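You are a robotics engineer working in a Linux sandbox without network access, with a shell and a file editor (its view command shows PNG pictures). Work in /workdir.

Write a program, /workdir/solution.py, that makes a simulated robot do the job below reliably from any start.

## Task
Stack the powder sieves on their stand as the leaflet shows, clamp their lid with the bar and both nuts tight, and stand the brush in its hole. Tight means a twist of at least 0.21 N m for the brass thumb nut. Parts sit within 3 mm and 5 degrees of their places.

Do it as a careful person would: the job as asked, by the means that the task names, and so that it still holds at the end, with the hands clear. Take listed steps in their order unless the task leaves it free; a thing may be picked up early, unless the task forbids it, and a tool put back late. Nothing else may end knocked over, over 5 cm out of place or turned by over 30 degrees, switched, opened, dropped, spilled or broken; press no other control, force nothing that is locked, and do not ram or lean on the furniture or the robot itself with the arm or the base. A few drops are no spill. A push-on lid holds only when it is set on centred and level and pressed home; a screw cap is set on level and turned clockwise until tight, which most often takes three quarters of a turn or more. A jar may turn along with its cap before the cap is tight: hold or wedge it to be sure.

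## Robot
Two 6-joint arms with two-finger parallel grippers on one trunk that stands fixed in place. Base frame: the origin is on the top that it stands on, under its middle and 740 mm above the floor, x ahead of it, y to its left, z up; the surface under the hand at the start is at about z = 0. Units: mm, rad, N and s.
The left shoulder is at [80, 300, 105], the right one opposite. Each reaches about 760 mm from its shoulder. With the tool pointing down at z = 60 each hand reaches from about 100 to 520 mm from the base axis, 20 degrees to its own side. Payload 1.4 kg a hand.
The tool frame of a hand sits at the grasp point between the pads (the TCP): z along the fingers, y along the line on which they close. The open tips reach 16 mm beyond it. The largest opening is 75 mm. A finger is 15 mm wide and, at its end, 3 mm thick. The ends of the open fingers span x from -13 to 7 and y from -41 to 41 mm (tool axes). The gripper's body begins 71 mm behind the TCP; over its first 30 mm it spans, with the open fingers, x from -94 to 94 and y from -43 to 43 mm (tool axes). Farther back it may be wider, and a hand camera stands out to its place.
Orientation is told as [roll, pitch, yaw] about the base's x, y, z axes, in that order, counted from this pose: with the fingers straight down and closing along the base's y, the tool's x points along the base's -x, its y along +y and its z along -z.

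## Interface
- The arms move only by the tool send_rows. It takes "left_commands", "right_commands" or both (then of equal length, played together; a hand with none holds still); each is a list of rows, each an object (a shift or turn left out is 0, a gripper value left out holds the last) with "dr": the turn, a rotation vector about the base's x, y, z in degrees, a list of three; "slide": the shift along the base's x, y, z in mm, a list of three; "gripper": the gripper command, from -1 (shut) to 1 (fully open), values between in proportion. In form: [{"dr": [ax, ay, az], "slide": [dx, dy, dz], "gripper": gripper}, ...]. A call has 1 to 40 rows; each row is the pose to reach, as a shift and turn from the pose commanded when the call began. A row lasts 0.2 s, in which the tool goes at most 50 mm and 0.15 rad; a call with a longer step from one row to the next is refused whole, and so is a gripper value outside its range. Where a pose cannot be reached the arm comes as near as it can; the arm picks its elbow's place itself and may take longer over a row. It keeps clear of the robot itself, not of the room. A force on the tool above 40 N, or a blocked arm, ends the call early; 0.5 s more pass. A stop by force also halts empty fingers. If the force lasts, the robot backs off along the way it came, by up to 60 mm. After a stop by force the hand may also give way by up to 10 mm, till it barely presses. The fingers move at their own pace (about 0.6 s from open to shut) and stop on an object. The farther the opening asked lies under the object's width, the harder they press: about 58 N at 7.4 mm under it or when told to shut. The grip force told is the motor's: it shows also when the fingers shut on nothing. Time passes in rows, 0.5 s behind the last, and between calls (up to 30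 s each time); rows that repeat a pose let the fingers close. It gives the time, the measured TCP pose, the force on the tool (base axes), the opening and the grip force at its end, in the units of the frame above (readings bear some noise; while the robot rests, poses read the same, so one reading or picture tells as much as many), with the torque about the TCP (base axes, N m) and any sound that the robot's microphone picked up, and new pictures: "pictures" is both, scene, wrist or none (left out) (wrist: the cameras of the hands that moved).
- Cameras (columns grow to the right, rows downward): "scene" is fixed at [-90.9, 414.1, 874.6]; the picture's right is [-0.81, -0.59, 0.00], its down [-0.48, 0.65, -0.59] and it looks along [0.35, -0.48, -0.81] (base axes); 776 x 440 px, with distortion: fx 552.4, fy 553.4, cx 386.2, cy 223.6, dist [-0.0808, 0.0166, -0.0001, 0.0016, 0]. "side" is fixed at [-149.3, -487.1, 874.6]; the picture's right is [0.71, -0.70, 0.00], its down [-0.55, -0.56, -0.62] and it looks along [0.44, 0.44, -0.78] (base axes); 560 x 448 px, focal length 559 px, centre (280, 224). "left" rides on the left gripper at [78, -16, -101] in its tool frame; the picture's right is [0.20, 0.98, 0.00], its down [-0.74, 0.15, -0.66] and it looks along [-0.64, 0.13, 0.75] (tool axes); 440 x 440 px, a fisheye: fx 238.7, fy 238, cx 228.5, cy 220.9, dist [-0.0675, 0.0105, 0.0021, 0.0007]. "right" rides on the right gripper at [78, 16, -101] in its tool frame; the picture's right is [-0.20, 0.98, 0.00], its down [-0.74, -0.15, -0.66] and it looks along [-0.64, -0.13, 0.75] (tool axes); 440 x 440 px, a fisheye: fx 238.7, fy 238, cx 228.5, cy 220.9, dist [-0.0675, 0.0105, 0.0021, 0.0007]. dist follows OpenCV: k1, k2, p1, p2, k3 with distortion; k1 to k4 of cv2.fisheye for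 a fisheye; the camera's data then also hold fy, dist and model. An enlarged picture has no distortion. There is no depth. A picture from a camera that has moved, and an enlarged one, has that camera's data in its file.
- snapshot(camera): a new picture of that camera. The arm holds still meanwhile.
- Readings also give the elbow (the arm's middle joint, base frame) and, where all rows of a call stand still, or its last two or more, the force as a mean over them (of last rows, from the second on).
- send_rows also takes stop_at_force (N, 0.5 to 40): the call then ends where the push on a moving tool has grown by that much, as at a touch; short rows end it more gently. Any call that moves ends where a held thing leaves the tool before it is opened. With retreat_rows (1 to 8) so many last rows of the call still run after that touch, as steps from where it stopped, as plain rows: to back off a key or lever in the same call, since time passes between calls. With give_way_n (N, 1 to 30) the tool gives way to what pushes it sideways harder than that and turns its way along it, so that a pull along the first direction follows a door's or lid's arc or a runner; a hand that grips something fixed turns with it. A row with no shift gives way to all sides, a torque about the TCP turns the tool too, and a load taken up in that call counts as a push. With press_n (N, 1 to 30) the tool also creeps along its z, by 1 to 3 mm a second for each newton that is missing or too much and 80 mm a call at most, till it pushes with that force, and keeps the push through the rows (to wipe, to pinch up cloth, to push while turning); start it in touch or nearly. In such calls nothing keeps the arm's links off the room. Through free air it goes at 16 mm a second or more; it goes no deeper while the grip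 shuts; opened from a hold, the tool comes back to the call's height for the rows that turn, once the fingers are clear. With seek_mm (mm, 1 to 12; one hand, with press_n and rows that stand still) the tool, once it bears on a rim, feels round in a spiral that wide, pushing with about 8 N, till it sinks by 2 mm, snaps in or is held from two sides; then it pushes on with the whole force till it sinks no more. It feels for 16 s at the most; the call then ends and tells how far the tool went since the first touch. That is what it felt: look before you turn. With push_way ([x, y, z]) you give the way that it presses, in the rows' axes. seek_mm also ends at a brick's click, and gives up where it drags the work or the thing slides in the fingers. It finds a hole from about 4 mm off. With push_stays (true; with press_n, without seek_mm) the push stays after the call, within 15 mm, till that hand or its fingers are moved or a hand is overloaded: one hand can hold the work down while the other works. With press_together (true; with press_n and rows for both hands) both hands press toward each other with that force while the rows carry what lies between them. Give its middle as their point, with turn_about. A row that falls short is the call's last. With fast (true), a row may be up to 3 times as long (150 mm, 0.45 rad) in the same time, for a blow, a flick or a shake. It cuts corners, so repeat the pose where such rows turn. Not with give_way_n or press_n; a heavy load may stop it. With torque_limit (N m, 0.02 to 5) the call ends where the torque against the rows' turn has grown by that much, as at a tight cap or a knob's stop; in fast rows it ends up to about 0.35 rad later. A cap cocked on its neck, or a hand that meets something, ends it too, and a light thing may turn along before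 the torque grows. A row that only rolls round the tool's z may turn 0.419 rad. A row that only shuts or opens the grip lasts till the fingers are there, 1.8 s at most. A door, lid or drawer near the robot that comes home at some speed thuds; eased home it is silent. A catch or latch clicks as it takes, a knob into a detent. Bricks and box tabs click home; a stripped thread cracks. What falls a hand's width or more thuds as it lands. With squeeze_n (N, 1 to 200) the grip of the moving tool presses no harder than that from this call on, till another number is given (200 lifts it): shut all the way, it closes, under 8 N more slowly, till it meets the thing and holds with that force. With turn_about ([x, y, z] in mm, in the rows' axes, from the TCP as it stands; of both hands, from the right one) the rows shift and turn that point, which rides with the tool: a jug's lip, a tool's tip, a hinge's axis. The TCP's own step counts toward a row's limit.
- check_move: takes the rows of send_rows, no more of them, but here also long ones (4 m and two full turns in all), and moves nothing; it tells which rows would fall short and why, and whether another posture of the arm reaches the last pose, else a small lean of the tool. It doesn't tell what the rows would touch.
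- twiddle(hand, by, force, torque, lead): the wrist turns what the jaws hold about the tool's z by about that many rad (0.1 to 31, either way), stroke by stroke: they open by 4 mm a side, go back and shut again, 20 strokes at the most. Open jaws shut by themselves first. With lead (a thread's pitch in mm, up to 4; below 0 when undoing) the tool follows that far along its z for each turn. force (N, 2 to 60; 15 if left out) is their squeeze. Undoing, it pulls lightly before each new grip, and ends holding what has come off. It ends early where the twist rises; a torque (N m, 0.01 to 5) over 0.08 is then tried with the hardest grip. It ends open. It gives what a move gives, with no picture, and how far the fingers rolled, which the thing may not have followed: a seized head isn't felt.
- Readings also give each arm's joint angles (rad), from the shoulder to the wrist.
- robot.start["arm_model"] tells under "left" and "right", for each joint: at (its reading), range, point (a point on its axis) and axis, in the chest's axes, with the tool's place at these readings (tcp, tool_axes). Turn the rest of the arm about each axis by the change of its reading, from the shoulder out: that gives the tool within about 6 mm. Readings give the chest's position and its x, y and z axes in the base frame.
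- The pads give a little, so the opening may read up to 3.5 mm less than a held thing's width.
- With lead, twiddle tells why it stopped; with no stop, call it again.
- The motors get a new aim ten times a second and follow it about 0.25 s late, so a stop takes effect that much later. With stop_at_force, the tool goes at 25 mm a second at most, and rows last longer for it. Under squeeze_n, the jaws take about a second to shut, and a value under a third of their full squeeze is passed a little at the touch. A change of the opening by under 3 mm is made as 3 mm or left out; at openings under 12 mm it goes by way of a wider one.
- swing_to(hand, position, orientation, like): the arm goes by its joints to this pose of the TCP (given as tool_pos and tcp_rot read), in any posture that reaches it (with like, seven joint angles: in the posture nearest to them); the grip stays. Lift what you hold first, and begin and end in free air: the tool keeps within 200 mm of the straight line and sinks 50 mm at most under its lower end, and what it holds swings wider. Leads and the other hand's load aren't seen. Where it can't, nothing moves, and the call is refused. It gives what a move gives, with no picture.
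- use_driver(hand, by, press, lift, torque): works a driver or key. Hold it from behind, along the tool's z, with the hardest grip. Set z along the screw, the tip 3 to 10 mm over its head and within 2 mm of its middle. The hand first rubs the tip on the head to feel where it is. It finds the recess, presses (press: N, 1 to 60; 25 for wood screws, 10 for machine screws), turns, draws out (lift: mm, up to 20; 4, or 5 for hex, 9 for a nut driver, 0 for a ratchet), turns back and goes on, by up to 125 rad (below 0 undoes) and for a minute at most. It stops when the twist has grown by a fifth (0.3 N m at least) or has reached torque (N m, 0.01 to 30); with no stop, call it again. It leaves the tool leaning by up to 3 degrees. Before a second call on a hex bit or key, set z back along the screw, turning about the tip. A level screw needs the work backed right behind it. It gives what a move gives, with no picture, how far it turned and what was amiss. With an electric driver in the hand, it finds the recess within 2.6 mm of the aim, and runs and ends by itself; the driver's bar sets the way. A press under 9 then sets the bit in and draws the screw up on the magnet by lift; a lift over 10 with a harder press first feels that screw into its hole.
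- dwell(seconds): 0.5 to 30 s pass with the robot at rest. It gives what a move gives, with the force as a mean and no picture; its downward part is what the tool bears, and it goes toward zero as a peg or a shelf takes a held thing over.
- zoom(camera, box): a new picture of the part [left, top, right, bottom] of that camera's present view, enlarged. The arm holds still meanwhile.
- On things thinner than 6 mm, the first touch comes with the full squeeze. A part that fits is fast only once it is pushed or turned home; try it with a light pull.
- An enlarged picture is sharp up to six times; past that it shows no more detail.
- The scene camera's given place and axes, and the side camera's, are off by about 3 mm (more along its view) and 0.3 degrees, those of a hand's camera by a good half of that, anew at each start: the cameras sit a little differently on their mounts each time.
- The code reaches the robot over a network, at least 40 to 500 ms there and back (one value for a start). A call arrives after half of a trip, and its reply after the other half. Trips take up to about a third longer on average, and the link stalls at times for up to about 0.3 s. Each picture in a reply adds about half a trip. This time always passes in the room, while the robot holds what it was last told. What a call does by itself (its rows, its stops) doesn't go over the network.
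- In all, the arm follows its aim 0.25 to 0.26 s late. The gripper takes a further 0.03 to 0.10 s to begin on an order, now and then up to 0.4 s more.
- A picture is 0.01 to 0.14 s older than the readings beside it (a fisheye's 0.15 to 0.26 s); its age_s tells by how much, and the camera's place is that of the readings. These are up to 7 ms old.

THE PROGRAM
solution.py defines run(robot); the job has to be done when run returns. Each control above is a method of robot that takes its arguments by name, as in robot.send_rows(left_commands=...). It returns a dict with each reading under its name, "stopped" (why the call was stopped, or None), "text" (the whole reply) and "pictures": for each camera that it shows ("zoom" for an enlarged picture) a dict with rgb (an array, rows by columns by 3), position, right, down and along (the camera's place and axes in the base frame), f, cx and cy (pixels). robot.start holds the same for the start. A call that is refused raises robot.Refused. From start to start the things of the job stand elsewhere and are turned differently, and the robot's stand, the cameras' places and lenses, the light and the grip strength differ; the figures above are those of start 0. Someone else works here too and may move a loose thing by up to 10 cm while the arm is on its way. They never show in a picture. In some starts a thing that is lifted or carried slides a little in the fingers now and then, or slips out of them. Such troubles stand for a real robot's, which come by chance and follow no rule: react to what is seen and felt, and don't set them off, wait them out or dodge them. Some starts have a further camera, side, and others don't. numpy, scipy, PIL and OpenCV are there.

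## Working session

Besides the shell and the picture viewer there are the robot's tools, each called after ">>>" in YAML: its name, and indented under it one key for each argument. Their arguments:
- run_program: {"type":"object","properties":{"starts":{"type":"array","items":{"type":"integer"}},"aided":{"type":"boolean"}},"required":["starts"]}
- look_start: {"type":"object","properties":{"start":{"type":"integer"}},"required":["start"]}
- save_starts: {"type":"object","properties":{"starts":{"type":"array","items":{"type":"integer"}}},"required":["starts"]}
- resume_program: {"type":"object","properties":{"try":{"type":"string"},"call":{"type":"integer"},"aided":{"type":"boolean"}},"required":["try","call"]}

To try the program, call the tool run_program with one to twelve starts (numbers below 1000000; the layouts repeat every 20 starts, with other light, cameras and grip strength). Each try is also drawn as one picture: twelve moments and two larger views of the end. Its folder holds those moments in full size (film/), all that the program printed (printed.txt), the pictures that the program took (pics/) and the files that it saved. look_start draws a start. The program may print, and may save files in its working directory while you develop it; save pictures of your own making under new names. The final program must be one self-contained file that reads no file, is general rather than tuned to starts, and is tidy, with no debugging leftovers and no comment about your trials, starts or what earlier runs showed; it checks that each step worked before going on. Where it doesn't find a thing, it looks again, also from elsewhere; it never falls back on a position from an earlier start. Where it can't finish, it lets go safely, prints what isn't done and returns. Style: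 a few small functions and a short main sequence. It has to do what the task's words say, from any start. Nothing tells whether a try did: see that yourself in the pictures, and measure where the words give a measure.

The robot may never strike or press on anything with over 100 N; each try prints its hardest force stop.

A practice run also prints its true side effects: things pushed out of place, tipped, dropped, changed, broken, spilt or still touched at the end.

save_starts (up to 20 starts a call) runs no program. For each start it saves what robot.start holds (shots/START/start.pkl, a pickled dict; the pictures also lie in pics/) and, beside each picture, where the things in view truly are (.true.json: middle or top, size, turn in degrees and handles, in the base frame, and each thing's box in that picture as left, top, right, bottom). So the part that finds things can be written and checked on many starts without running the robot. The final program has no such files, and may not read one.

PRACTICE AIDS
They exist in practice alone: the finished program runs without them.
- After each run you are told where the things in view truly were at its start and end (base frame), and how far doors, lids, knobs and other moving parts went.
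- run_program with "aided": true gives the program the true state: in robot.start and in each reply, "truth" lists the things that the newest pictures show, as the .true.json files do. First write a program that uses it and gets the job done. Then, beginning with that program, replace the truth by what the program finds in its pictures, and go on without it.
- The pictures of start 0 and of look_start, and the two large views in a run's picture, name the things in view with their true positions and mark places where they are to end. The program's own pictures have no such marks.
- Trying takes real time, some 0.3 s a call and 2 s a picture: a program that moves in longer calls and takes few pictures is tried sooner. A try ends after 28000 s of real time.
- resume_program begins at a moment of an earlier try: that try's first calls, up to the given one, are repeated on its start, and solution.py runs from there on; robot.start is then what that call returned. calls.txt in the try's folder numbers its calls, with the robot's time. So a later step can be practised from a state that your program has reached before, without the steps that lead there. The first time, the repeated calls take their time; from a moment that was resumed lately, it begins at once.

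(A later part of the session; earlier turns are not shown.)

```bash
cd /workdir && cat src/1_geometry.py src/2_vision.py
```

```text
"""Stack the powder sieves, clamp their lid with the bar and both nuts, and stand the brush in its hole.

Places are given in the stand's frame: the origin lies on the table under the seat, y runs along the two
rods and z is up. Each arm learns its joint errors from its camera's views of the stand, and each grasp
and placement is measured with that camera just before it is made.
"""
from collections import namedtuple
from functools import lru_cache
from itertools import product

import cv2
import numpy as np
from numpy.linalg import inv, norm
from scipy.optimize import least_squares
from scipy.spatial import cKDTree
from scipy.spatial.transform import Rotation

X, Y, Z = np.eye(3)
CHANCE = np.random.default_rng(0)
DOWN = np.diag([-1.0, 1.0, -1.0])
BOARD_TOP, PLATE_TOP, ROD_TOP, RODS = 12.0, 32.0, 223.0, (55.0, -55.0)
SEAT, PITCH, BRUSH_HOLE = 34.0, 20.0, (-22.0, -88.0, 14.0)


class Trouble(Exception):
    """A step did not work out."""


# ---------------------------------------------------------------- geometry

def pose(place=(0, 0, 0), axes=np.eye(3)):
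    T = np.eye(4)
    T[:3, :3], T[:3, 3] = axes, place
    return T


def rot(vector):
    return Rotation.from_rotvec(vector).as_matrix()


def rotvec(axes):
    return Rotation.from_matrix(np.reshape(axes, (-1, 3, 3))).as_rotvec().reshape(np.shape(axes)[:-1])


def turn(axis, degrees):
    return pose(axes=rot(np.asarray(axis, float) * np.radians(degrees)))


def moved(x):
    return pose(x[:3], rot(x[3:]))


def lift(height):
    return pose(Z * height)


def apply(T, points):
    return np.asarray(points, float) @ T[:3, :3].T + T[:3, 3]


def unit(v):
    return v / np.maximum(norm(v, axis=-1, keepdims=True), 1e-9)


def difference(A, B):
    """The shift and turn that lead from pose B to pose A."""
    return np.concatenate([A[..., :3, 3] - B[..., :3, 3],
                           rotvec(A[..., :3, :3] @ np.swapaxes(B[..., :3, :3], -1, -2))], -1)


def tilt(T):
    return np.degrees(np.arccos(np.clip(T[2, 2], -1, 1)))


def hand_pose(place, yaw, lean):
    """A tool pose; with a positive lean the fingers point away from the camera's side."""
    return pose(place) @ turn(Z, yaw) @ turn(Y, -lean) @ pose(axes=DOWN)


def path(corners, step):
    """Evenly spaced points along a line through the corners, and its direction at each."""
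    corners = np.array(corners, float)
    lengths = np.r_[0, np.cumsum(norm(np.diff(corners, axis=0), axis=1))]
    at = np.linspace(0, lengths[-1], 2 * max(len(corners) // 4 + 2, int(lengths[-1] / step)) + 1)
    points = np.stack([np.interp(at, lengths, c) for c in corners.T], 1)
    return points[1::2], unit(points[2::2] - points[:-2:2])


def bearings(degrees):
    return np.c_[np.cos(np.radians(degrees)), np.sin(np.radians(degrees))]


class Prism(namedtuple('Prism', 'x y a b r foot top sides', defaults=[64])):
    """An upright solid whose outline is a rectangle with half sizes a and b and corners of radius r."""

    def rim(self, z):
        ways = bearings((np.arange(self.sides + 1) + 0.5) * 360 / self.sides)
        corners = self[:2] + np.sign(ways) * (self.a - self.r, self.b - self.r) + self.r * ways
        return np.c_[corners, [z] * len(ways)]

    def flanks(self, eye):
        """The two upright lines that bound it as seen from the eye."""
        if abs(eye[0] - self.x) < self.a + 5 and abs(eye[1] - self.y) < self.b + 5:
            return []
        foot, top = self.rim(self.foot), self.rim(self.top)
        aside = np.angle((foot - eye) @ (1, 1j, 0) / complex(self.x - eye[0], self.y - eye[1]))
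        return [(foot[i], top[i]) for i in (aside.argmin(), aside.argmax())]

    def hides(self, points, eye):
        x, y, a, b, r, foot, top, sides = self
        faces = np.vstack([np.pad(bearings(np.arange(0, 180, 15)), ((0, 0), (0, 1))), Z])
        half = np.r_[abs(faces[:-1]) @ (a - r, b - r, 0) + r * np.cos(np.pi / sides), (top - foot) / 2] - 0.3
        rates = (eye - points) @ faces.T + 1e-9
        middle, spread = ((x, y, (foot + top) / 2) - points) @ faces.T / rates, half / abs(rates)
        return np.maximum((middle - spread).max(1), 0) < np.minimum((middle + spread).min(1), 1)

    def distance(self, points):
        def outside(u, v):
            return np.where((u > 0) & (v > 0), np.hypot(u, v), np.maximum(u, v))

        x, y, z = np.moveaxis(points, -1, 0)
        aside = outside(abs(x - self.x) - self.a + self.r, abs(y - self.y) - self.b + self.r) - self.r
        return outside(aside, np.maximum(self.foot - z, z - self.top))


def drum(r, foot, top, x=0, y=0, sides=64):
    return Prism(x, y, r, r, r, foot, top, sides)


def ring(r, z, x=0, y=0):
    return drum(r, z, z, x, y).rim(z)


class Shape:
    """Prisms and the lines that show on them. Blanks take up room and hide things, but are not looked for."""

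    def __init__(self, solids, lines=(), blanks=(), step=2.0):
        self.outlined, self.solids, self.step = solids, [*solids, *blanks], step
        rims = [solid.rim(z) for solid in solids for z in (solid.foot, solid.top)]
        self.lines = [path(corners, step) for corners in [*rims, *lines]]
        self.points = np.vstack([points for points, _ in self.lines])

    def edges(self, eye):
        """Points and directions of the edges that show from the eye."""
        flanks = [path(ends, self.step) for solid in self.outlined for ends in solid.flanks(eye)]
        points, ways = map(np.vstack, zip(*self.lines, *flanks))
        seen = ~np.any([solid.hides(points, eye) for solid in self.solids] + [np.zeros(len(points))], 0)
        return points[seen], ways[seen]

    def distance(self, points):
        return np.min([solid.distance(points) for solid in self.solids], 0)


@lru_cache
def stand_shape(*load):
    """The stand with these prisms on it."""
    rods = [drum(3.9, PLATE_TOP, ROD_TOP - 1.1, y=y) for y in RODS]
    lines = [ring(r, z, y=y) for y in RODS for r, z in ((3.9, 201), (2.8, ROD_TOP))]
    lines += [ring(6.3, PLATE_TOP, *BRUSH_HOLE[:2]), ring(28, PLATE_TOP)]
    lines += [] if load else [ring(28, 39.5), ring(25, 39.5)]
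    return Shape([Prism(0, -15, 45, 95, 5, BOARD_TOP, PLATE_TOP), *rods], lines, [drum(28, PLATE_TOP, 39.5), *load])


SIEVE = Shape([drum(28, 6, 26)], [ring(25, 26)])
LID = Shape([drum(28, 6, 9.6)], [ring(10, 25)], [drum(10, 9, 25)])
NUT = Shape([drum(14, 5, 16, sides=12), drum(8.4, 0.3, 5.5)], [ring(4.2, 16)], step=1)
BAR = Shape([Prism(0, 0, 70, 12, 5, 0.4, 7.9)], [ring(4.9, 7.9, x) for x in RODS], step=1.5)
BRUSH = Shape([drum(5.4, 0, 61), drum(5.7, 61, 72)], step=1.5)
FINGERS = Shape([], [np.array(ends) * (1, k, 1) for k in (-1, 1) for ends in (
    [(-8.8, 37.5, 12), (-37.3, 37.5, -28)], [(-3, 37.5, 14.8), (5, 37.5, 14.8)],
    [(7, 40.3, 12), (7, 42.25, -4)], [(7, 43.55, -10), (7, 57.6, -45)])], step=1)

# How a part is taken: the height of the grip on it, where that lies in the tool's frame, the openings for
# letting go and holding, the openings that tell of a hold, and the tool's leans and yaws against the part.
Kind = namedtuple('Kind', 'shape height point free hold gaps leans yaws spin', defaults=[0.01])
ROUND = range(-180, 180, 15)
SIEVES = ('pan', 'white', 'blue', 'yellow', 'green', 'red', 'black')
PARTS = {**dict.fromkeys(SIEVES, Kind(SIEVE, 26, (-3, 0, 1.5), 24, 75, (30, 42), (5, 12, 20, 28, 35), ROUND)),
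         **dict.fromkeys(('first nut', 'second nut'), Kind(NUT, 12, (0, 0, 10), 50, 0, (23, 30), (25, 30, 35, 40), ROUND, 0.15)),
         'lid': Kind(LID, 21, (0, 0, 10), 42, 0, (15, 23), (5, 15, 25, 30, 35, 40), ROUND),
         'bar': Kind(BAR, 5, (0, 0, 10), 46, 0, (19, 27), (20, 30, 35, 40, 45), (0, 180)),
         'brush': Kind(BRUSH, 52, (0, 0, 9), 36, 0, (6, 14), (45, 52, 60), ROUND)}

# ---------------------------------------------------------------- seeing

class View:
    """A hand camera's picture together with the camera's pose."""

    def __init__(self, picture, camera):
        self.lens, self.camera, self.eye = picture, camera, camera[:3, 3]
        self.image = cv2.GaussianBlur(picture['rgb'].astype(np.float32), (0, 0), 0.7)
        self.directions, self.depth = None, np.pad(np.full(np.subtract(self.image.shape[:2], 8), 1e4, np.float32), 4)
        if picture.get('model') == 'fisheye':
            rows, columns = np.indices(self.depth.shape)
            self.depth[np.hypot(columns - picture['cx'], rows - picture['cy']) > picture['f'] * 0.98] = 0

    def without(self, *clouds):
        """Leave out what lies behind these clouds of points."""
        for cloud in clouds:
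            hull = cv2.convexHull(np.int32(np.clip(self.project(cloud), -3e4, 3e4)))
            cover = cv2.fillConvexPoly(np.full_like(self.depth, 1e4), hull, norm(cloud - self.eye, axis=1).min())
            self.depth = np.minimum(self.depth, cover)
        return self

    def project(self, points):
        x, y, z = np.moveaxis((np.asarray(points, float) - self.eye) @ self.camera[:3, :3], -1, 0)
        if self.lens.get('model') == 'fisheye':
            r = np.maximum(np.hypot(x, y), 1e-9)
            angle = np.arctan2(r, z)
            gain = angle * np.polyval([*self.lens['dist'][::-1], 1], angle ** 2) / r
        else:
            gain = 1 / np.maximum(z, 1e-3)
        return np.stack([self.lens['cx'] + self.lens['f'] * gain * x,
                         self.lens['cy'] + self.lens.get('fy', self.lens['f']) * gain * y], -1) - 0.5

    def shows(self, points):
        pixels = np.clip(self.project(points).round(), 0, np.subtract(self.depth.shape[::-1], 1)).astype(int)
        return self.depth[pixels[..., 1], pixels[..., 0]] > norm(points - self.eye, axis=-1)

    def sample(self, pixels, image=None):
        return cv2.remap(self.image if image is None else image, np.float32(pixels), None, cv2.INTER_LINEAR,
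                         borderMode=cv2.BORDER_REPLICATE)

    def outline(self, shape, T):
        """The shape's visible edge points, with their pixels, normals and weights in the picture."""
        points, ways = shape.edges(apply(inv(T), self.eye))
        points, ways = apply(T, points), ways @ T[:3, :3].T
        pixels = self.project(points)
        seen, along = self.shows(points), unit(self.project(points + 0.2 * ways) - pixels)
        weights = norm(np.cross(ways, unit(points - self.eye)), axis=1)[seen]
        return points[seen], pixels[seen], along[seen, ::-1] * (1, -1), weights / max(weights.sum(), 1)

    def edges_near(self, pixels, normals, reach):
        """Offsets and strengths of the picture's edges along each normal."""
        steps = np.arange(-reach - 2, reach + 3)
        track = pixels[:, None] + steps[:, None] * normals[:, None]
        aside = 1.5 * normals[:, None, ::-1] * (1, -1)
        left, right = self.sample(track + aside), self.sample(track - aside)
        colour = (left + right + self.sample(track)) / 3
        slope = norm(colour[:, 2:] - colour[:, :-2], axis=2) / 2
        before, here, after = slope[:, :-2], slope[:, 1:-1], slope[:, 2:]
        straight = norm(left - right, axis=2)[:, 2:-2] < 1.5 * here
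        peak = (here >= before) & (here > after) & (here > 1.2) & straight
        offsets = steps[2:-2] + peak * 0.5 * (before - after) / np.minimum(before - 2 * here + after, -1e-9)
        return offsets, peak * here / (here + 1 + 0.015 * colour[:, 2:-2].mean(2))

    def fit(self, shape, T, slack, frame=None, start=None, reaches=(12, 8, 5, 3, 2, 2)):
        """Move the shape onto the picture's edges; gives its pose and the share of its outline that is found.

        The slack tells how far it is likely to be shifted along, and turned about, the axes of the frame.
        """
        frame, prior = T if frame is None else frame, np.array(slack, float) ** -2
        rest = inv(frame) @ T
        x = np.zeros(6) if start is None else difference(inv(frame) @ start @ inv(rest), pose())
        for reach in reaches:
            points, pixels, normals, weights = self.outline(shape, frame @ moved(x) @ rest)
            if len(points) < 20:
                return T, 0.0
            offsets, strengths = self.edges_near(pixels, normals, reach)
            shift = np.stack([((self.project(points + 0.1 * a) - pixels) * normals).sum(1) * 10
                              for a in frame[:3, :3].T], 1)
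            J, step = np.c_[shift, np.cross(apply(inv(frame), points) - x[:3], shift)], np.zeros(6)
            rows = np.arange(len(points))
            for width in reach * np.array([0.6, 0.45, 0.35, 0.3]):
                match = strengths * np.exp(-0.5 * ((offsets - (J @ step)[:, None]) / width) ** 2)
                best = match.argmax(1)
                weighed = 60 * J.T * weights * match[rows, best] / width ** 2
                step = np.linalg.solve(weighed @ J + np.diag(prior), weighed @ offsets[rows, best] - prior * x)
            x = x + step
        found = (strengths * np.exp(-0.5 * (offsets - (J @ step)[:, None]) ** 2)).max(1) @ weights
        return frame @ moved(x) @ rest, found - 0.004 * prior @ x ** 2

    def edge_field(self):
        """The edges' doubled direction at each pixel, of length 1 where they are clear."""
        if self.directions is None:
            field = ((cv2.Sobel(self.image, -1, 1, 0) + 1j * cv2.Sobel(self.image, -1, 0, 1)) ** 2).sum(2)
            field *= (self.depth > 90) / (abs(field) + (8 + 0.12 * self.image.mean(2)) ** 2)
            self.directions = cv2.GaussianBlur(np.float32(np.dstack([field.real, field.imag])), (0, 0), 1.5)
        return self.directions

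    def slide(self, shape, T, reach):
        """Swing the shape about the eye, by so many millimetres at most, to where its outline matches best."""
        points, pixels, normals, weights = self.outline(shape, T)
        if len(points) < 20:
            return T
        middle = points.mean(0)
        reach = min(80, int(reach * self.lens['f'] / norm(middle - self.eye)))
        field = np.pad(self.edge_field(), ((reach, reach), (reach, reach), (0, 0)))
        doubled = np.float32(np.c_[normals[:, 0] ** 2 - normals[:, 1] ** 2, 2 * normals.prod(1)] * weights[:, None])
        every = 1 + len(points) // 150
        score = sum(field[y:y + 2 * reach + 1, x:x + 2 * reach + 1] @ way
                    for (x, y), way in zip(pixels[::every].round().astype(int), doubled[::every]))
        shift = np.array(np.unravel_index(score.argmax(), score.shape))[::-1] - reach
        across = np.linalg.svd([middle - self.eye])[2][1:]
        aside = np.linalg.solve((self.project(middle + across) - self.project(middle)).T, shift) @ across
        swing = rot(np.cross(unit(middle - self.eye), aside) / norm(middle - self.eye))
        return pose(self.eye - swing @ self.eye, swing) @ T

    def search(self, shape, T, slack, frame=None, tries=8):
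        """The best of several fits that start from different poses within the slack."""
        frame = T if frame is None else frame
        starts = [frame @ moved(x) @ inv(frame) @ T for x in CHANCE.normal(0, 0.8, (tries, 6)) * slack]
        starts = [T] + [self.slide(shape, start, 2 * max(slack)) for start in [T, *starts]]
        return max((self.fit(shape, T, slack, frame, start) for start in starts), key=lambda found: found[1])
```

```bash
cd /workdir && cat src/3_arm.py src/4_room.py src/6_handling.py
```

```text
# ---------------------------------------------------------------- the arms

FRICTION = np.array([1.5, 1.5, 2.5, 6, 8, 8]) * 1e-3
FINGER_RIM = [(7, 16, 3), (7, -6, 5), (7, -52, 24), (7, -66, 24), (-94, -66, 24), (-94, -55, 24), (-60, -42, 19),
              (-44, -28, 14), (-25, -8, 6), (-6, 16, 3), (7, 16, 3)]


def hand_parts(gap):
    """Points that outline each finger and the gripper's body."""
    fingers = [[[(x, k * (gap / 2 + outer * thick), z) for x, z, thick in FINGER_RIM] for outer in (0, 1)]
               + [[(7, k * (gap / 2 + 24), -53), (-90, k * (gap / 2 + 24), -53)]] for k in (-1, 1)]
    body = [[(x, y, z) for x, y in ((3, 42), (3, -42), (-90, -42), (-90, 42), (3, 42))] for z in (-68, -95)]
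    return [np.array([p for rim in part for a, b in zip(rim, rim[1:]) for p in [a, *path([a, b], 7)[0]]])
            for part in fingers + [body]]


class Arm:
    """One arm: its kinematics, corrected by what its camera has seen, and its motions."""

    def __init__(self, robot, side):
        self.robot, self.side, self.sign = robot, side, 1 if side == 'left' else -1
        model, chest = robot.start['arm_model'][side], np.array(robot.start['chest position'])
        used = [i for i, axis in enumerate(model['axis']) if norm(axis) > 0.5]
        self.rest, self.limits = np.array(model['at'])[used], np.array(model['range'])[used].T
        self.pivots, self.axes = np.array(model['point'])[used] + chest, unit(np.array(model['axis'])[used])
        self.rest_tool = pose(model['tcp'] + chest, rot(rotvec(np.transpose(model['tool_axes']))))
        self.offsets, self.base = np.zeros(6), np.array([-270.0, -25.0, 0.0])
        self.sightings, self.bias, self.q, self.drift = [], np.zeros(6), self.rest, pose()
        self.load, self.held, self.other = None, pose(), None
        self.read(robot.start)
        self.aim = self.reading
        self.lens = picture = robot.start['pictures'][side]
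        axes = rot(rotvec(np.transpose([picture['right'], picture['down'], picture['along']])))
        self.mount = inv(self.reading) @ pose(picture['position'], axes)
        fingers, _ = View(picture, self.mount).fit(FINGERS, pose(), np.repeat([3, 0.001], 3), reaches=(8, 5, 3, 2))
        self.mount = inv(fingers) @ self.mount

    def read(self, reply):
        axes = Rotation.from_euler('xyz', reply[self.side + '_tcp_rot']).as_matrix() @ DOWN
        self.reply, self.reading = reply, pose(reply[self.side + '_tool_pos'], axes)
        self.q = self.solve(self.reading, self.q)[0]
        self.gap, self.force = reply[self.side + '_finger_gap'], np.array(reply[self.side + '_contact_force'])

    def chain(self, q):
        """The tool's pose as the motors tell it, and each joint's place and axis."""
        T, pivots, axes = np.broadcast_to(np.eye(4), q.shape[:-1] + (4, 4)), [], []
        for i, (pivot, axis) in enumerate(zip(self.pivots, self.axes)):
            pivots.append(T[..., :3, :3] @ pivot + T[..., :3, 3])
            axes.append(T[..., :3, :3] @ axis)
            angle, cross = (q[..., i] - self.rest[i])[..., None, None], np.cross(np.eye(3), axis)
            screw = np.zeros((4, 4))
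            screw[:3, :3], screw[:3, 3] = cross, -cross @ pivot
            T = T @ (np.eye(4) + np.sin(angle) * screw + (1 - np.cos(angle)) * screw @ screw)
        return T @ self.rest_tool, np.stack(pivots, -2), np.stack(axes, -2)

    def solve(self, T, q):
        for _ in range(40):
            at, pivots, axes = self.chain(q)
            error = difference(T, at) * np.repeat([1, 200], 3)
            if abs(error).max() < 0.01:
                break
            J = np.concatenate([np.cross(axes, at[..., None, :3, 3] - pivots), 200 * axes], -1)
            step = np.linalg.solve(J @ np.swapaxes(J, -1, -2) + 20 * np.eye(6), J @ error[..., None])[..., 0]
            q = np.clip(q + step / np.maximum(1, abs(step).max(-1, keepdims=True) / 0.5),
                        self.limits[0] - 0.2, self.limits[1] + 0.2)
        return q, abs(error).max(-1) < 0.3

    def tool(self, q=None):
        """Where the tool truly is."""
        return self.drift @ pose(self.base) @ self.chain((self.q if q is None else q) + self.offsets)[0]

    def joints(self, T):
        """Joint readings that bring the tool to T, and how far they stay from their limits."""
        T = inv(self.drift @ pose(self.base)) @ np.asarray(T)
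        q = np.tile(self.rest, T.shape[:-2] + (1,))
        wrist = T[..., :3, 3] - 170 * T[..., :3, 2] - 44 * T[..., :3, 0] - self.pivots[0]
        q[..., 0] = np.arctan2(wrist[..., 1], wrist[..., 0]) * self.axes[0, 2]
        q[..., 5] = np.clip(-difference(T, self.chain(q)[0])[..., 5] * -self.axes[5, 2], -2, 2)
        q, reached = self.solve(T, q)
        q = q - self.offsets
        return q, np.where(reached, np.minimum(q - self.limits[0], self.limits[1] - q).min(-1), -1)

    def learn(self, stand):
        """Refit the joint errors and the base's place to a new sighting of the stand."""
        self.sightings.append((self.q, inv(stand) @ self.tool()))
        q, seen = map(np.array, zip(*self.sightings))

        def misfit(x):
            errors = difference(pose(x[6:]) @ self.chain(q + x[:6])[0], seen) / np.repeat([1.5, 0.005], 3)
            return np.r_[errors.ravel(), x[:6] / [0.05, 0.04, 0.04, 0.04, 0.04, 0.05], x[8] / 3]

        x = least_squares(misfit, np.r_[self.offsets, self.base], loss='soft_l1', f_scale=2).x
        self.offsets, self.base = x[:6], x[6:]

    def look(self, points=None, margin=0):
        """A picture of the hand's camera, enlarged on the points and a margin round them if any are given."""
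        camera = self.tool() @ self.mount
        if points is None:
            picture = self.robot.snapshot(camera=self.side)['pictures'][self.side]
        else:
            size = self.lens['rgb'].shape[1::-1]
            pixels = np.clip(View(self.lens, camera).project(points), 0, size)
            margin *= self.lens['f'] / norm(points - camera[:3, 3], axis=1).mean()
            middle, half = (pixels.min(0) + pixels.max(0)) / 2, max(np.ptp(pixels, axis=0).max() / 2 + margin, 30)
            box = np.clip([middle - half, middle + half], 0, size).astype(int)
            picture = self.robot.zoom(camera=self.side, box=box.ravel().tolist())['pictures']['zoom']
        hands = [apply(arm.tool(), part) for arm in (self, self.other) for part in hand_parts(arm.gap)]
        return View(picture, camera).without(*(part for part in hands if apply(inv(camera), part)[:, 2].max() > 50))

    def rows(self, poses):
        steps = difference(np.array(poses), self.aim)
        return [{'slide': step[:3].tolist(), 'dr': np.degrees(step[3:]).tolist()} for step in steps]

    def send(self, poses, grip=None, **options):
        """Command poses as the motors tell them; tells whether a stop that was asked for ended the motion."""
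        for first in range(0, len(poses), 40):
            part = poses[first:first + 40]
            rows = self.rows(part)
            if grip is not None:
                rows[0]['gripper'] = float(np.clip(grip / 37.5 - 1, -1, 1))
            self.read(self.robot.send_rows(**{self.side + '_commands': rows}, **options))
            self.aim, stopped = part[-1], self.reply['stopped']
            if stopped or 'short' in self.reply['text']:
                self.aim = self.reading
                if stopped and 'asked' in stopped:
                    return True
                raise Trouble(stopped or 'the arm fell short')
        return False

    def track(self, corners, step=30):
        """Poses to command for a way through these joint angles, each joint led by its friction."""
        way, last = [], self.q
        lag = self.solve(self.aim, self.q)[0] - self.q
        if abs(lag).max() > 0.03:
            way += list(self.q + np.linspace(lag, 0 * lag, 2 + int(abs(lag).max() / 0.04))[1:])
        for q in corners:
            ends = self.chain(np.linspace(last, q, 5))[0]
            moves = difference(ends[1:], ends[:-1])
            count = 1 + int(4 * max(norm(moves[:, :3], axis=1).max() / step, norm(moves[:, 3:], axis=1).max() / 0.11))
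            lead = FRICTION * np.clip((q - last) / 0.002, -1, 1)
            way += list(np.linspace(last, q, count + 1)[1:] + lead + self.bias)
            last = q
        return list(self.chain(np.clip(way + way[-1:], self.limits[0] + 0.005, self.limits[1] - 0.005))[0])

    def follow(self, corners, step=30, **options):
        return self.send(self.track(corners, step), **options)

    def settle(self, T, within=0.6, step=30, **options):
        """Go to T and work off what the soft joints leave over."""
        q, margin = self.joints(T)
        if margin < 0:
            raise Trouble('out of reach')
        for _ in range(6):
            self.follow([q], step, **options)
            error = difference(self.tool(), T)
            if norm(error[:3]) < within and norm(error[3:]) < within / 60:
                break
            self.bias = np.clip(self.bias + 0.35 * (q - self.q), -0.05, 0.05)

    def glide(self, T, step, **options):
        """Go straight to T, by so many millimetres a row."""
        start = self.tool()
        move = difference(T, start)
        shares = np.linspace(0, 1, 2 + int(norm(move[:3]) / 15))[1:]
        q, margin = self.joints([pose(start[:3, 3] + k * move[:3], rot(k * move[3:]) @ start[:3, :3]) for k in shares])
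        if margin.min() < 0:
            raise Trouble('out of reach')
        return self.follow(q, step, **options)

    def grip(self, gap, **options):
        self.send([self.aim] * 3, grip=gap, **options)

    def body(self, q, gap):
        """Balls that outline the hand, its load and the forearm at these joint angles."""
        T, pivots, _ = self.chain(q)
        camera = np.array([84, -17 * self.sign, -108])
        points = hand_parts(gap) + ([apply(self.held, self.load.shape.points[::5])] if self.load else [])
        balls = np.vstack([np.pad(np.vstack(points), ((0, 0), (0, 1))), [(*camera, 21)],
                           [(-44, 0, z, 33) for z in range(-100, -200, -20)],
                           [(*p, 7) for p in path([(-15, 0, -125), camera], 12)[0]]])
        hand = np.einsum('...ij,mj->...mi', T[..., :3, :3], balls[:, :3]) + T[..., None, :3, 3]
        links = np.moveaxis(np.vstack([np.linspace(pivots[..., i, :], pivots[..., i + 1, :], n)
                                       for i, n in ((2, 9), (3, 3))]), 0, -2)
        return np.concatenate([hand, links], -2), np.r_[balls[:, 3], [42] * 12], pivots

    def placed(self, q, gap):
        """The same balls where they truly are."""
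        points, radii, _ = self.body(q + self.offsets, gap)
        return apply(self.drift, points + self.base), radii

    def carrying(self, T):
        """The tool's pose that brings the held part to T."""
        return T @ inv(self.held)

    def beside(self, x, y, z, yaw, lean):
        """A tool pose that is given in the robot's frame as for the left arm."""
        return pose(self.base) @ hand_pose((x, y * self.sign, z), yaw * self.sign, lean)

    def high(self, q):
        """Joint angles that hold the hand high up on the same bearing."""
        return np.array([q[0], -0.35, 1.2, 1.3, q[4], q[5]])

    def check(self, corners):
        """The robot's own word on whether it can go this way."""
        poses = self.track(corners)
        rows = self.rows(poses[::-1][::1 + len(poses) // 40][::-1])
        return self.robot.check_move(**{self.side + '_commands': rows})['text']

    def can_reach(self, *corners):
        return 'fall short' not in self.check([self.high(self.q), self.high(corners[0]), *corners])


# ---------------------------------------------------------------- the room

FURNITURE = [(Shape([Prism(70, -15, 160, 315, 0, 0, BOARD_TOP), drum(2000, -99, 0)], step=999), pose()),
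             (Shape([Prism(100, 0, 100, 330, 0, -50, 285)], step=999), pose((246, 0, 0)) @ turn(Y, 20))]
MOUNTS = Shape([drum(50, 0, 50), drum(42, 0, 130, -8), drum(45, 0, 300, -50),
                drum(58, 0, 110, 60, 300), drum(58, 0, 110, 60, -300)])


class Room:
    """The two arms, what stands where, and the ways between it."""

    def __init__(self, robot):
        self.arms = left, right = Arm(robot, 'left'), Arm(robot, 'right')
        left.other, right.other = right, left
        self.stand, self.stack, self.things = pose(), [], {}

    def clearance(self, arm, q, gap, skip=(), others=()):
        """The least room between the arm at these joint angles and anything else, the robot included."""
        points, radii = arm.placed(q, gap)
        solids = FURNITURE + [(stand_shape(*self.stack), self.stand)] * ('stand' not in skip)
        solids += [(PARTS[name].shape, T) for name, T in self.things.items() if name not in skip]
        gaps = [shape.distance(apply(inv(T), points)) for shape, T in solids]
        balls, sizes = arm.other.placed(np.array([arm.other.q, *others]), arm.other.gap)
        for size in np.unique(sizes):
            gaps.append(cKDTree(balls[:, sizes == size].reshape(-1, 3)).query(points, 1, 0.05, 2, 160)[0] - size - 25)
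        points, _, pivots = arm.body(q, gap)
        hand, bone = points - pivots[..., 1:2, :], unit(pivots[..., 2:3, :] - pivots[..., 1:2, :])
        aside = norm(hand - np.maximum((hand * bone).sum(-1, keepdims=True), 0) * bone, axis=-1) - 52
        aside[..., -12:] = np.inf
        return (np.min(gaps + [aside, MOUNTS.distance(points)], 0) - radii).min(-1)

    def ease(self, arm, poses, gap, **options):
        """How easily the hand takes each row of these poses: its least room and joint margin."""
        q, margin = arm.joints(poses)
        merit = margin.min(1) * 120
        good = merit > 0
        if good.any():
            merit[good] = np.minimum(merit[good], self.clearance(arm, q[good], gap, **options).min(1) + 5)
        return merit

    def travel(self, arm, T, grip=None):
        """Bring the tool to T, by way of one or two other places if something is in the way."""
        arm.drift = pose()
        start, (goal, margin), gap = arm.q, arm.joints(T), max(arm.gap, grip or 0)
        ends = self.clearance(arm, np.array([start, goal]), gap)
        if min(ends[1], margin) < 0 or not arm.can_reach(goal):
            raise Trouble('there is no room for the hand')

        def free(way):
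            q = np.vstack([np.linspace(a, b, 2 + int(abs(a - b).max() / 0.04)) for a, b in zip(way, way[1:])])
            need = np.minimum(25, np.minimum(ends[0] + 20 * norm(q - start, axis=1),
                                             ends[1] + 20 * norm(q - goal, axis=1)) - 2)
            return all((self.clearance(arm, q[k::4], gap) > need[k::4]).all() for k in range(min(4, len(q))))

        def via(near):
            pull = CHANCE.uniform(0, 1, 6) * CHANCE.uniform(0, 1)
            q = near + pull * (arm.high(near) - near) + CHANCE.normal(0, 0.08, 6)
            return np.clip(q, arm.limits[0] + 0.05, arm.limits[1] - 0.05)

        ways = [[start, via(start), via(goal), goal] for _ in range(150)]
        ways += [[start, via(start + (goal - start) * CHANCE.uniform()), goal] for _ in range(100)]
        for way in sorted(ways + [[start, goal]], key=lambda way: norm(np.diff(way, axis=0), axis=1).sum()):
            if free(way) and 'fall short' not in arm.check(way[1:]):
                return arm.follow(way[1:], grip=grip)
        raise Trouble('there is no free way')

    def park(self, *arms):
        for arm in arms:
            self.travel(arm, arm.beside(300, 380, 280, 10, 35))


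# ---------------------------------------------------------------- taking and placing

Plan = namedtuple('Plan', 'arm lean take_yaw put_yaw')


def grasp(kind, yaw, lean):
    """The tool's pose in the frame of a part that it holds."""
    return hand_pose((0, 0, kind.height), yaw, lean) @ pose(-np.array(kind.point))


def plan(room, name, goal, way, yaws):
    """An arm and grasp that suit both the part's place and these offsets from its goal, if there are any."""
    kind, start, options = PARTS[name], room.things[name], []
    gap = max(kind.free, 36)
    for arm, lean in product(room.arms, kind.leans):
        grasps, ends = (np.array([grasp(kind, yaw, lean) for yaw in among]) for among in (kind.yaws, yaws))
        put = room.ease(arm, np.stack([goal @ pose(offset) @ ends for offset in way], 1), gap, skip=[name])
        if put.max() > 0:
            take = room.ease(arm, np.stack([start @ lift(h) @ grasps for h in (0, 45)], 1), gap, skip=[name])
            options += [(min(take[i], put.max(), 14) + 0.05 * (min(take[i], 40) + min(put.max(), 40)),
                         Plan(arm, lean, kind.yaws[i], yaws[put.argmax()])) for i in np.argsort(-take)[:3]]
    for merit, option in sorted(options, key=lambda option: -option[0])[:8]:
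        poses = [start @ lift(h) @ grasp(kind, option.take_yaw, option.lean) for h in (45, 0)]
        if merit > 8 and option.arm.can_reach(*option.arm.joints(poses)[0]):
            return option


def see(arm, shape, T, slack, frame=None, hidden=()):
    """The pose of a shape that is expected near T, from an enlarged picture."""
    view = arm.look(apply(T, shape.points), 6 + 2 * max(slack)).without(*hidden)
    T, share = view.search(shape, T, slack, frame)
    if share < 0.3:
        raise Trouble('a part is not where it was expected')
    return T


def see_load(arm):
    """Measure how the held part sits in the fingers."""
    T = arm.tool() @ arm.held
    arm.held = inv(arm.tool()) @ see(arm, arm.load.shape, T, (3, 1, 3, 0.02, 0.08, arm.load.spin),
                                     T @ lift(arm.load.height))


def see_stand(room, arm):
    """Correct the arm's idea of where it is by a look at the stand."""
    loads = [apply(a.tool() @ a.held, a.load.shape.points) for a in room.arms if a.load]
    seen = see(arm, stand_shape(*room.stack), room.stand, (6, 6, 6, 0.015, 0.015, 0.025), room.stand @ lift(120), loads)
    arm.drift = room.stand @ inv(seen) @ arm.drift


def take(room, name, arm, lean, yaw):
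    """Close in on the part under the camera's eye, grip it and lift it."""
    kind = PARTS[name]
    T = seen = room.things[name] @ turn(Z, yaw)
    hand = grasp(kind, 0, lean)
    room.travel(arm, T @ lift(45) @ hand, grip=kind.free)
    for height, slack in ((45, 8), (22, 3)):
        arm.settle(T @ lift(height) @ hand, 1)
        seen = see(arm, kind.shape, seen, (slack, slack, slack, 0.04, 0.04, max(kind.spin, 0.05)))
        T = turned_like(seen, T) if kind.yaws is ROUND else seen
    arm.settle(T @ lift(20) @ hand, 0.7)
    arm.settle(T @ hand, 1, 8)
    arm.grip(kind.hold)
    if not kind.gaps[0] < arm.gap < kind.gaps[1]:
        raise Trouble('the grip missed')
    del room.things[name]
    arm.load, arm.held = kind, inv(hand)
    arm.glide(lift(40) @ arm.tool(), 15)
    see_load(arm)


def turned_like(T, other):
    """T, turned about its own axis to match the other pose."""
    return T @ moved(difference(inv(T) @ other, pose()) * (0, 0, 0, 0, 0, 1))


def watch(room, arm, point, others):
    """Bring the other hand to where its camera sees the point from aside, clear of these tool poses."""
    eye, across = arm.other, unit((point - (arm.tool() @ arm.mount)[:3, 3])[:2])
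    poses = np.array([hand_pose(point, yaw, lean) @ pose(far * np.array([0.41, 0, -0.91]) - eye.mount[:3, 3])
                      for yaw, lean, far in product(ROUND, (25, 35, 45), (190, 240, 290, 350))])
    rays = point - (poses @ eye.mount)[:, :3, 3]
    merit = abs(unit(rays[:, :2]) @ (across[1], -across[0])) * 200 - norm(rays, axis=1) * 0.25
    eye.drift = pose()
    merit[room.ease(eye, poses[:, None], eye.gap, others=arm.joints(others)[0]) < 18] = -np.inf
    for i in np.argsort(-merit)[:6]:
        if merit[i] > -np.inf and eye.can_reach(eye.joints(poses[i])[0]):
            return room.travel(eye, poses[i])
    raise Trouble('the other hand finds no place to look from')


def cross_check(room, arm, keys):
    """Where the held part is over the stand. Each camera is trusted across its line of sight alone."""
    see_load(arm)
    for eye in (arm, arm.other):
        see_stand(room, eye)
    T = arm.tool() @ arm.held
    aside = see(arm.other, arm.load.shape, T, (3, 3, 3, 0.02, 0.02, 0.03))
    rows, errors = [0.05 * X, 0.05 * Y, 5 * Z], [0, 0, 0]
    for (eye, seen), key in product(((arm, T), (arm.other, aside)), keys):
        across = unit(np.cross(Z, apply(T, key) - (eye.tool() @ eye.mount)[:3, 3]))
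        rows.append([*across[:2], np.cross(T[:3, :3] @ key, across)[2]])
        errors.append(across @ (apply(seen, key) - apply(T, key)))
    x, y, spin = np.linalg.lstsq(rows, errors, rcond=None)[0]
    fused = pose(T[:3, 3] + (x, y, (aside - T)[2, 3] / 2), rot(spin * Z) @ T[:3, :3])
    arm.drift = fused @ inv(T) @ arm.drift
    return fused


def line_up(room, arm, goal, heights, keys=((0, 0, 0),)):
    """Bring the held part step by step down to just over its goal, till both cameras agree that it is in line."""
    for height in [*heights, *heights[-1:] * 4]:
        arm.settle(arm.carrying(goal @ lift(height)), 0.4, 6)
        miss = apply(inv(goal) @ cross_check(room, arm, keys), keys) - keys
        if height == heights[-1] and norm(miss[:, :2], axis=1).max() < 0.7:
            return
```

```bash
cd /workdir && cat dev_common.py dev_exp.py build.sh last.sh
```

```text
# ======== dev
import pickle, os, traceback
np.set_printoptions(precision=2,suppress=True,linewidth=170)
OUT=open('log.txt','w')
def log(*a): print(*a,file=OUT,flush=True)
def vec(T): return np.r_[T[:3,3],np.degrees(rotvec(T[:3,:3]))]
VIEWS=[]; G={}
def keep(v,tag,items=()):
    im=v.lens['rgb'][:,:,::-1].copy()
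    im[v.depth<9e3]=im[v.depth<9e3]*.8+(30,0,0)
    for shape,T in items:
        for p in v.outline(shape,T)[1]: cv2.circle(im,(int(p[0]*16),int(p[1]*16)),10,(255,0,255),-1,cv2.LINE_AA,4)
    n=len(VIEWS); VIEWS.append(tag); cv2.imwrite('o%03d_%s.jpg'%(n,tag),im)
    pickle.dump((tag,v.lens,v.camera,[i[1] for i in items],v.depth.astype(np.float16)),open('o%03d_%s.pkl'%(n,tag),'wb')); return n
NAMES={'steel sieve pan':'pan','sieve lid':'lid','clamp bar':'bar','sieve brush':'brush','brass thumb nut':'nut','sieve stand':'stand'}
def short(t): return NAMES.get(t['name'],t['name'].split()[0] if 'powder' in t['name'] else None)
def true_things(tr,S):
    out={}
    for t in tr:
        n=short(t)
        if n in(None,'stand'): continue
        if n=='nut': n='first nut' if 'first nut' not in out else 'second nut'
        c=np.array(t['centre'])-S; R=np.eye(3)
        if t['tilt'] and n!='brush':
            d=c[:2]-(70,-15); e=abs(d)-(160,315); k=int(e[1]>e[0]); w=np.zeros(3); w[k]=np.sign(d[k])
            R=rot(np.cross(Z,w)*np.radians(t['tilt']))
        if n=='bar': R=rot(Z*np.radians(t['yaw']))
        out[n]=pose(c,R)@lift(-t['size'][2]/2)
    return out
def truly(*names):
    r=G['robot'].snapshot(camera='scene')
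    return [(short(t),*(np.array(t['centre'])-G['S']-(0,0,t['size'][2]/2)).tolist(),t['tilt'],t['yaw']) for t in r.get('truth',[]) if short(t) in names]
def note(a): return [l for l in a.reply['text'].split('\n') if not l.startswith(('left','right','chest','clock'))]
_send=Arm.send
def _logged(self,*a,**k):
    try: return _send(self,*a,**k)
    finally:
        if note(self): log('  NOTE',self.side,note(self))
Arm.send=_logged
def tagof(shape): return {id(SIEVE):'sieve',id(LID):'lid',id(NUT):'nut',id(BAR):'bar',id(BRUSH):'brush'}.get(id(shape),'stand')
def see(arm, shape, T, slack, frame=None, hidden=()):
    view = arm.look(apply(T, shape.points), 6 + 2 * max(slack)).without(*hidden)
    T2, share = view.search(shape, T, slack, frame); n=keep(view,arm.side[0]+tagof(shape),[(shape,T2)]); F=T if frame is None else frame
    log('   see',n,arm.side,tagof(shape),vec(inv(F)@T2@inv(T)@F),'%.2f'%share)
    if share < 0.3: raise Trouble('a part is not where it was expected')
    return T2
_cc=cross_check
def cross_check(room,arm,keys):
    T=_cc(room,arm,keys); log('  fused',vec(inv(room.stand)@T),truly(tagof(arm.load.shape)) if G.get('truth') else ''); return T
def save(room,tag):
    ds=[{k:v for k,v in a.__dict__.items() if k not in('robot','other','load')} for a in room.arms]
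    for d,a in zip(ds,room.arms): d['loadname']=next((n for n,k in PARTS.items() if k is a.load),None)
    pickle.dump((G['S'],ds,{k:([tuple(p) for p in v] if k=='stack' else v) for k,v in room.__dict__.items() if k!='arms'}),open('state_%s.pkl'%tag,'wb')); log('SAVED',tag,G['robot'].dwell(seconds=.5)['clock'])
def restore(robot,path):
    G['S'],ds,rd=pickle.load(open('/workdir/runs/'+path,'rb')); G['robot']=robot; room=Room.__new__(Room); room.arms=[]
    for d in ds:
        a=Arm.__new__(Arm); a.drift=pose(); a.held=pose(); a.__dict__.update(d); a.robot=robot; a.load=PARTS.get(d.get('loadname')); room.arms.append(a)
    room.arms[0].other,room.arms[1].other=room.arms[1],room.arms[0]
    room.__dict__.update(rd if 'things' in rd else dict(things={{'nut1':'first nut','nut2':'second nut'}.get(n,n):T for n,T in rd.items() if n in('bar','nut1','nut2','brush')},stand=pose(),stack=[]))
    room.stack=[Prism(*p) for p in room.stack]
    return room

def rep(a,tag): log(tag,vec(a.tool()@a.held),a.force,a.reply[a.side+'_moment'],a.gap,a.reply[a.side+'_grasp_force'],[t[1:] for t in truly('nut','stand')[::2]])
def arc(a,c0,c1,y0,y1,lean,n=8):
    return a.joints([pose(c0+(c1-c0)*k)@grasp(PARTS['first nut'],y0+(y1-y0)*k,lean) for k in np.linspace(0,1,n+1)[1:]])[0]
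def nut_at(a,c): 
    T=see(a,NUT,pose(c),(2,2,2,.02,.02,.15)); return T[:3,3]
def run(robot):
    room=restore(robot,'024_start2/state_open.pkl'); a=room.arms[0]; a.load=None; a.held=inv(grasp(PARTS['first nut'],0,38))
    c0=c1=np.array([0,55,214.]); y0,y1=2,-88
    a.follow(arc(a,c1,c1,y1,y1,38,1)); c1=nut_at(a,c1)
    for i in range(30):
        a.follow(arc(a,c1,c0,y1,y0,38))
        if i%6==0: c0=nut_at(a,c0); a.settle(pose(c0)@grasp(PARTS['first nut'],y0,38),.8)
        a.grip(0,squeeze_n=22)
        c0=c0-Z*.31; c1=c1-Z*.31
        try: r=a.follow(arc(a,c0,c1,y0,y1,38),torque_limit=.3)
        except Trouble: r=True
        rep(a,'stroke%d'%i)
        if r or abs(truly('stand')[0][5]+90)>5: break
        a.grip(42)
        if i%6==0: c1=nut_at(a,c1)
        if i==17: save(room,'near')
    a.grip(42); rep(a,'open'); save(room,'stop')
#!/bin/bash
cd /workdir; cat src/*.py "$@" > solution.py; python3 -m py_compile solution.py && wc -l solution.py
#!/bin/bash
ls -d /workdir/runs/* | tail -1
```

```bash
cd /workdir && grep -v "see " runs/025_start2/log.txt | cut -c1-260 | tail -40; tail -20 runs/025_start2/calls.txt | cut -c1-200; cat runs/025_start2/printed.txt | tail -30 | cut -c1-300
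```

```text
stroke0 [ -0.58  56.12 211.46   0.45   0.99 -87.36] [-3.8  1.1 -2.9] [0.08, 0.0, 0.08] 26.2 18.3 [(0.0, 55.0, 215.0, 0, -14.0), (0.0, -15.0, 11.5, 0, -90.0)]
stroke1 [ -0.45  53.44 212.92   0.48  -0.2  -87.56] [-4.5  2.1  0.1] [0.06, -0.03, 0.1] 25.7 17.9 [(0.0, 55.0, 214.0, 0, -107.0), (0.0, -15.0, 11.5, 0, -90.0)]
stroke2 [ -0.53  54.26 212.11   0.44   0.26 -87.13] [-3.4  0.8 -0.5] [0.08, 0.15, 0.09] 25.5 17.9 [(0.0, 55.0, 214.0, 0, 162.0), (0.0, -15.0, 11.5, 0, -90.0)]
stroke3 [ -0.25  54.08 212.1    0.39  -0.03 -87.01] [-3.   0.5 -4.1] [0.0, 0.19, 0.09] 25.3 17.3 [(0.0, 55.0, 214.0, 0, 72.0), (0.0, -15.0, 11.5, 0, -90.0)]
stroke4 [ -0.45  53.31 211.39   0.2   -0.11 -86.85] [-1.5  0.7  0.2] [0.05, 0.21, 0.1] 25.3 18.3 [(0.0, 55.0, 213.0, 0, -19.0), (0.0, -15.0, 11.5, 0, -90.0)]
stroke5 [ -0.68  53.49 210.9    0.26  -0.17 -87.3 ] [-3.6  0.6  0.2] [0.04, 0.26, 0.08] 25.3 17.8 [(0.0, 55.0, 213.0, 0, -109.0), (0.0, -15.0, 11.5, 0, -90.0)]
stroke6 [ -0.54  55.96 208.82   0.49   0.63 -87.  ] [-3.9  0.2  0.1] [0.05, 0.18, 0.06] 25.7 18.4 [(0.0, 55.0, 213.0, 0, 161.0), (0.0, -15.0, 11.5, 0, -90.0)]
stroke7 [ -0.64  54.04 210.87   0.4   -0.27 -86.67] [-3.   0.8 -0.1] [0.03, 0.21, 0.09] 25.3 18.3 [(0.0, 55.0, 212.0, 0, 71.0), (0.0, -15.0, 11.5, 0, -90.0)]
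stroke8 [ -0.59  55.33 209.19   0.54   0.36 -86.61] [-2.7  0.6  0.2] [0.03, 0.23, 0.07] 25.7 17.7 [(0.0, 55.0, 212.0, 0, -18.0), (0.0, -15.0, 11.5, 0, -90.0)]
stroke9 [ -0.32  54.17 209.9    0.18  -0.11 -87.14] [-3.1  0.8  0.1] [0.02, 0.21, 0.1] 25.3 18.4 [(0.0, 55.0, 212.0, 0, -109.0), (0.0, -15.0, 11.5, 0, -90.0)]
stroke10 [ -0.51  54.76 208.82   0.01   0.45 -87.05] [-4.2  1.6 -0.1] [0.05, 0.16, 0.1] 25.7 17.9 [(0.0, 55.0, 212.0, 0, 162.0), (0.0, -15.0, 11.5, 0, -90.0)]
stroke11 [ -0.4   54.16 208.51   0.47   0.58 -86.88] [-2.1  1.8  0.2] [0.06, 0.18, 0.09] 25.7 17.7 [(0.0, 55.0, 211.0, 0, 72.0), (0.0, -15.0, 11.5, 0, -90.0)]
stroke12 [ -0.41  54.8  208.12   0.23   0.69 -86.94] [-1.7 -1.2 -2.4] [0.06, 0.16, 0.12] 25.7 17.4 [(0.0, 55.0, 211.0, 0, -18.0), (0.0, -15.0, 11.5, 0, -90.0)]
stroke13 [ -0.65  55.22 208.71   0.04   0.26 -87.  ] [-3.4  1.5  0.2] [0.04, 0.15, 0.11] 25.3 18.6 [(0.0, 55.0, 211.0, 0, -109.0), (0.0, -15.0, 11.5, 0, -90.0)]
stroke14 [ -0.38  53.34 208.51  -0.32  -0.02 -87.17] [-2.5 -0.3  0.4] [0.01, 0.16, 0.09] 25.3 17.5 [(0.0, 55.0, 210.0, 0, 161.0), (0.0, -15.0, 11.5, 0, -90.0)]
stroke15 [ -0.55  54.18 207.41   0.14   0.35 -87.  ] [-3.3  0.3 -0.3] [0.06, 0.18, 0.12] 25.7 17.5 [(0.0, 55.0, 210.0, 0, 71.0), (0.0, -15.0, 11.5, 0, -90.0)]
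stroke16 [ -0.89  55.12 208.23   0.2    0.45 -87.23] [-2.   0.5  0.8] [-0.01, 0.18, 0.12] 25.3 18.1 [(0.0, 55.0, 210.0, 0, -19.0), (0.0, -15.0, 11.5, 0, -90.0)]
stroke17 [ -0.5   54.28 207.29   0.19  -0.11 -86.97] [-3.7  1.3 -0.4] [0.1, 0.13, 0.06] 25.3 18.0 [(0.0, 55.0, 209.0, 0, -109.0), (0.0, -15.0, 11.5, 0, -90.0)]
SAVED near 938.3
stroke18 [ -0.69  54.57 206.7    0.56   0.17 -87.02] [-3.3  1.1 -1. ] [0.04, 0.22, 0.11] 25.7 17.9 [(0.0, 55.0, 209.0, 0, 161.0), (0.0, -15.0, 11.5, 0, -90.0)]
stroke19 [ -0.59  55.21 206.42   0.21   0.45 -87.12] [-2.7  0.1  0.9] [0.0, 0.18, 0.07] 25.7 17.7 [(0.0, 55.0, 209.0, 0, 71.0), (0.0, -15.0, 11.5, 0, -90.0)]
stroke20 [ -0.47  53.88 206.4   -0.05  -0.16 -87.07] [-3.7  0.6  0.6] [0.02, 0.17, 0.11] 25.3 18.7 [(0.0, 55.0, 208.0, 0, -19.0), (0.0, -15.0, 11.5, 0, -90.0)]
stroke21 [ -0.48  55.64 205.53  -0.2    0.37 -87.12] [-3.1  0.2  0. ] [0.03, 0.19, 0.06] 25.7 17.6 [(0.0, 55.0, 208.0, 0, -109.0), (0.0, -15.0, 11.5, 0, -90.0)]
stroke22 [ -0.37  54.98 206.11   0.35   0.17 -87.13] [-3.5  1.   0.5] [0.01, 0.15, 0.1] 25.3 18.2 [(0.0, 55.0, 208.0, 0, 161.0), (0.0, -15.0, 11.5, 0, -90.0)]
stroke23 [ -0.26  54.31 206.39  -0.01  -0.11 -86.96] [-1.7 -1.1  0.4] [0.04, 0.18, 0.08] 25.3 18.0 [(0.0, 55.0, 207.0, 0, 71.0), (0.0, -15.0, 11.5, 0, -90.0)]
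stroke24 [ -0.36  54.54 205.2    0.17  -0.1  -87.26] [-5.7  2.2  0.1] [-0.17, -0.08, 0.07] 25.3 18.3 [(0.0, 55.0, 207.0, 0, -19.0), (0.0, -15.0, 11.5, 0, -90.0)]
stroke25 [ -0.49  53.95 204.9    0.11  -0.04 -87.21] [-2.7  0.7  0.3] [0.05, 0.19, 0.09] 25.3 18.4 [(0.0, 55.0, 207.0, 0, -109.0), (0.0, -15.0, 11.5, 0, -90.0)]
stroke26 [ -0.15  54.85 203.31   0.2    0.29 -87.04] [-3.4 -0.2  0. ] [0.02, 0.2, 0.11] 25.7 18.4 [(0.0, 55.0, 207.0, 0, 161.0), (0.0, -15.0, 11.5, 0, -90.0)]
stroke27 [ -0.15  54.08 204.71   0.08   0.15 -87.15] [-2.2 -1.2 -0.3] [0.09, 0.11, 0.13] 25.3 18.2 [(0.0, 55.0, 206.0, 0, 71.0), (0.0, -15.0, 11.5, 0, -90.0)]
stroke28 [ -0.53  54.57 203.     0.21   0.29 -86.98] [-3.1  0.7 -0.3] [0.02, 0.21, 0.08] 25.7 18.1 [(0.0, 55.0, 206.0, 0, -19.0), (0.0, -15.0, 11.5, 0, -90.0)]
stroke29 [ -0.63  54.02 204.39   0.07  -0.17 -87.  ] [-3.1  0.6 -0.6] [0.07, 0.14, 0.08] 25.3 17.7 [(0.0, 55.0, 206.0, 0, -109.0), (0.0, -15.0, 11.5, 0, -90.0)]
open [  0.22  54.07 204.32   0.47  -0.54 -87.95] [-1.8  0.4 -1.5] [-0.01, -0.03, 0.04] 42.3 0.0 [(0.0, 55.0, 206.0, 0, -109.0), (0.0, -15.0, 11.5, 0, -90.0)]
SAVED stop 1091.1
884 1059.2 s send_rows
885 1063.2 s send_rows
886 1063.3 s snapshot
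887 1063.4 s snapshot
888 1064.9 s send_rows
889 1068.9 s send_rows
890 1071.2 s send_rows
891 1075.2 s send_rows
892 1075.3 s snapshot
893 1075.4 s snapshot
894 1076.9 s send_rows
895 1080.9 s send_rows
896 1083.0 s send_rows
897 1087.0 s send_rows
898 1087.1 s snapshot
899 1087.3 s snapshot
900 1088.7 s send_rows
901 1089.9 s send_rows
902 1089.9 s snapshot
903 1091.1 s dwell
```

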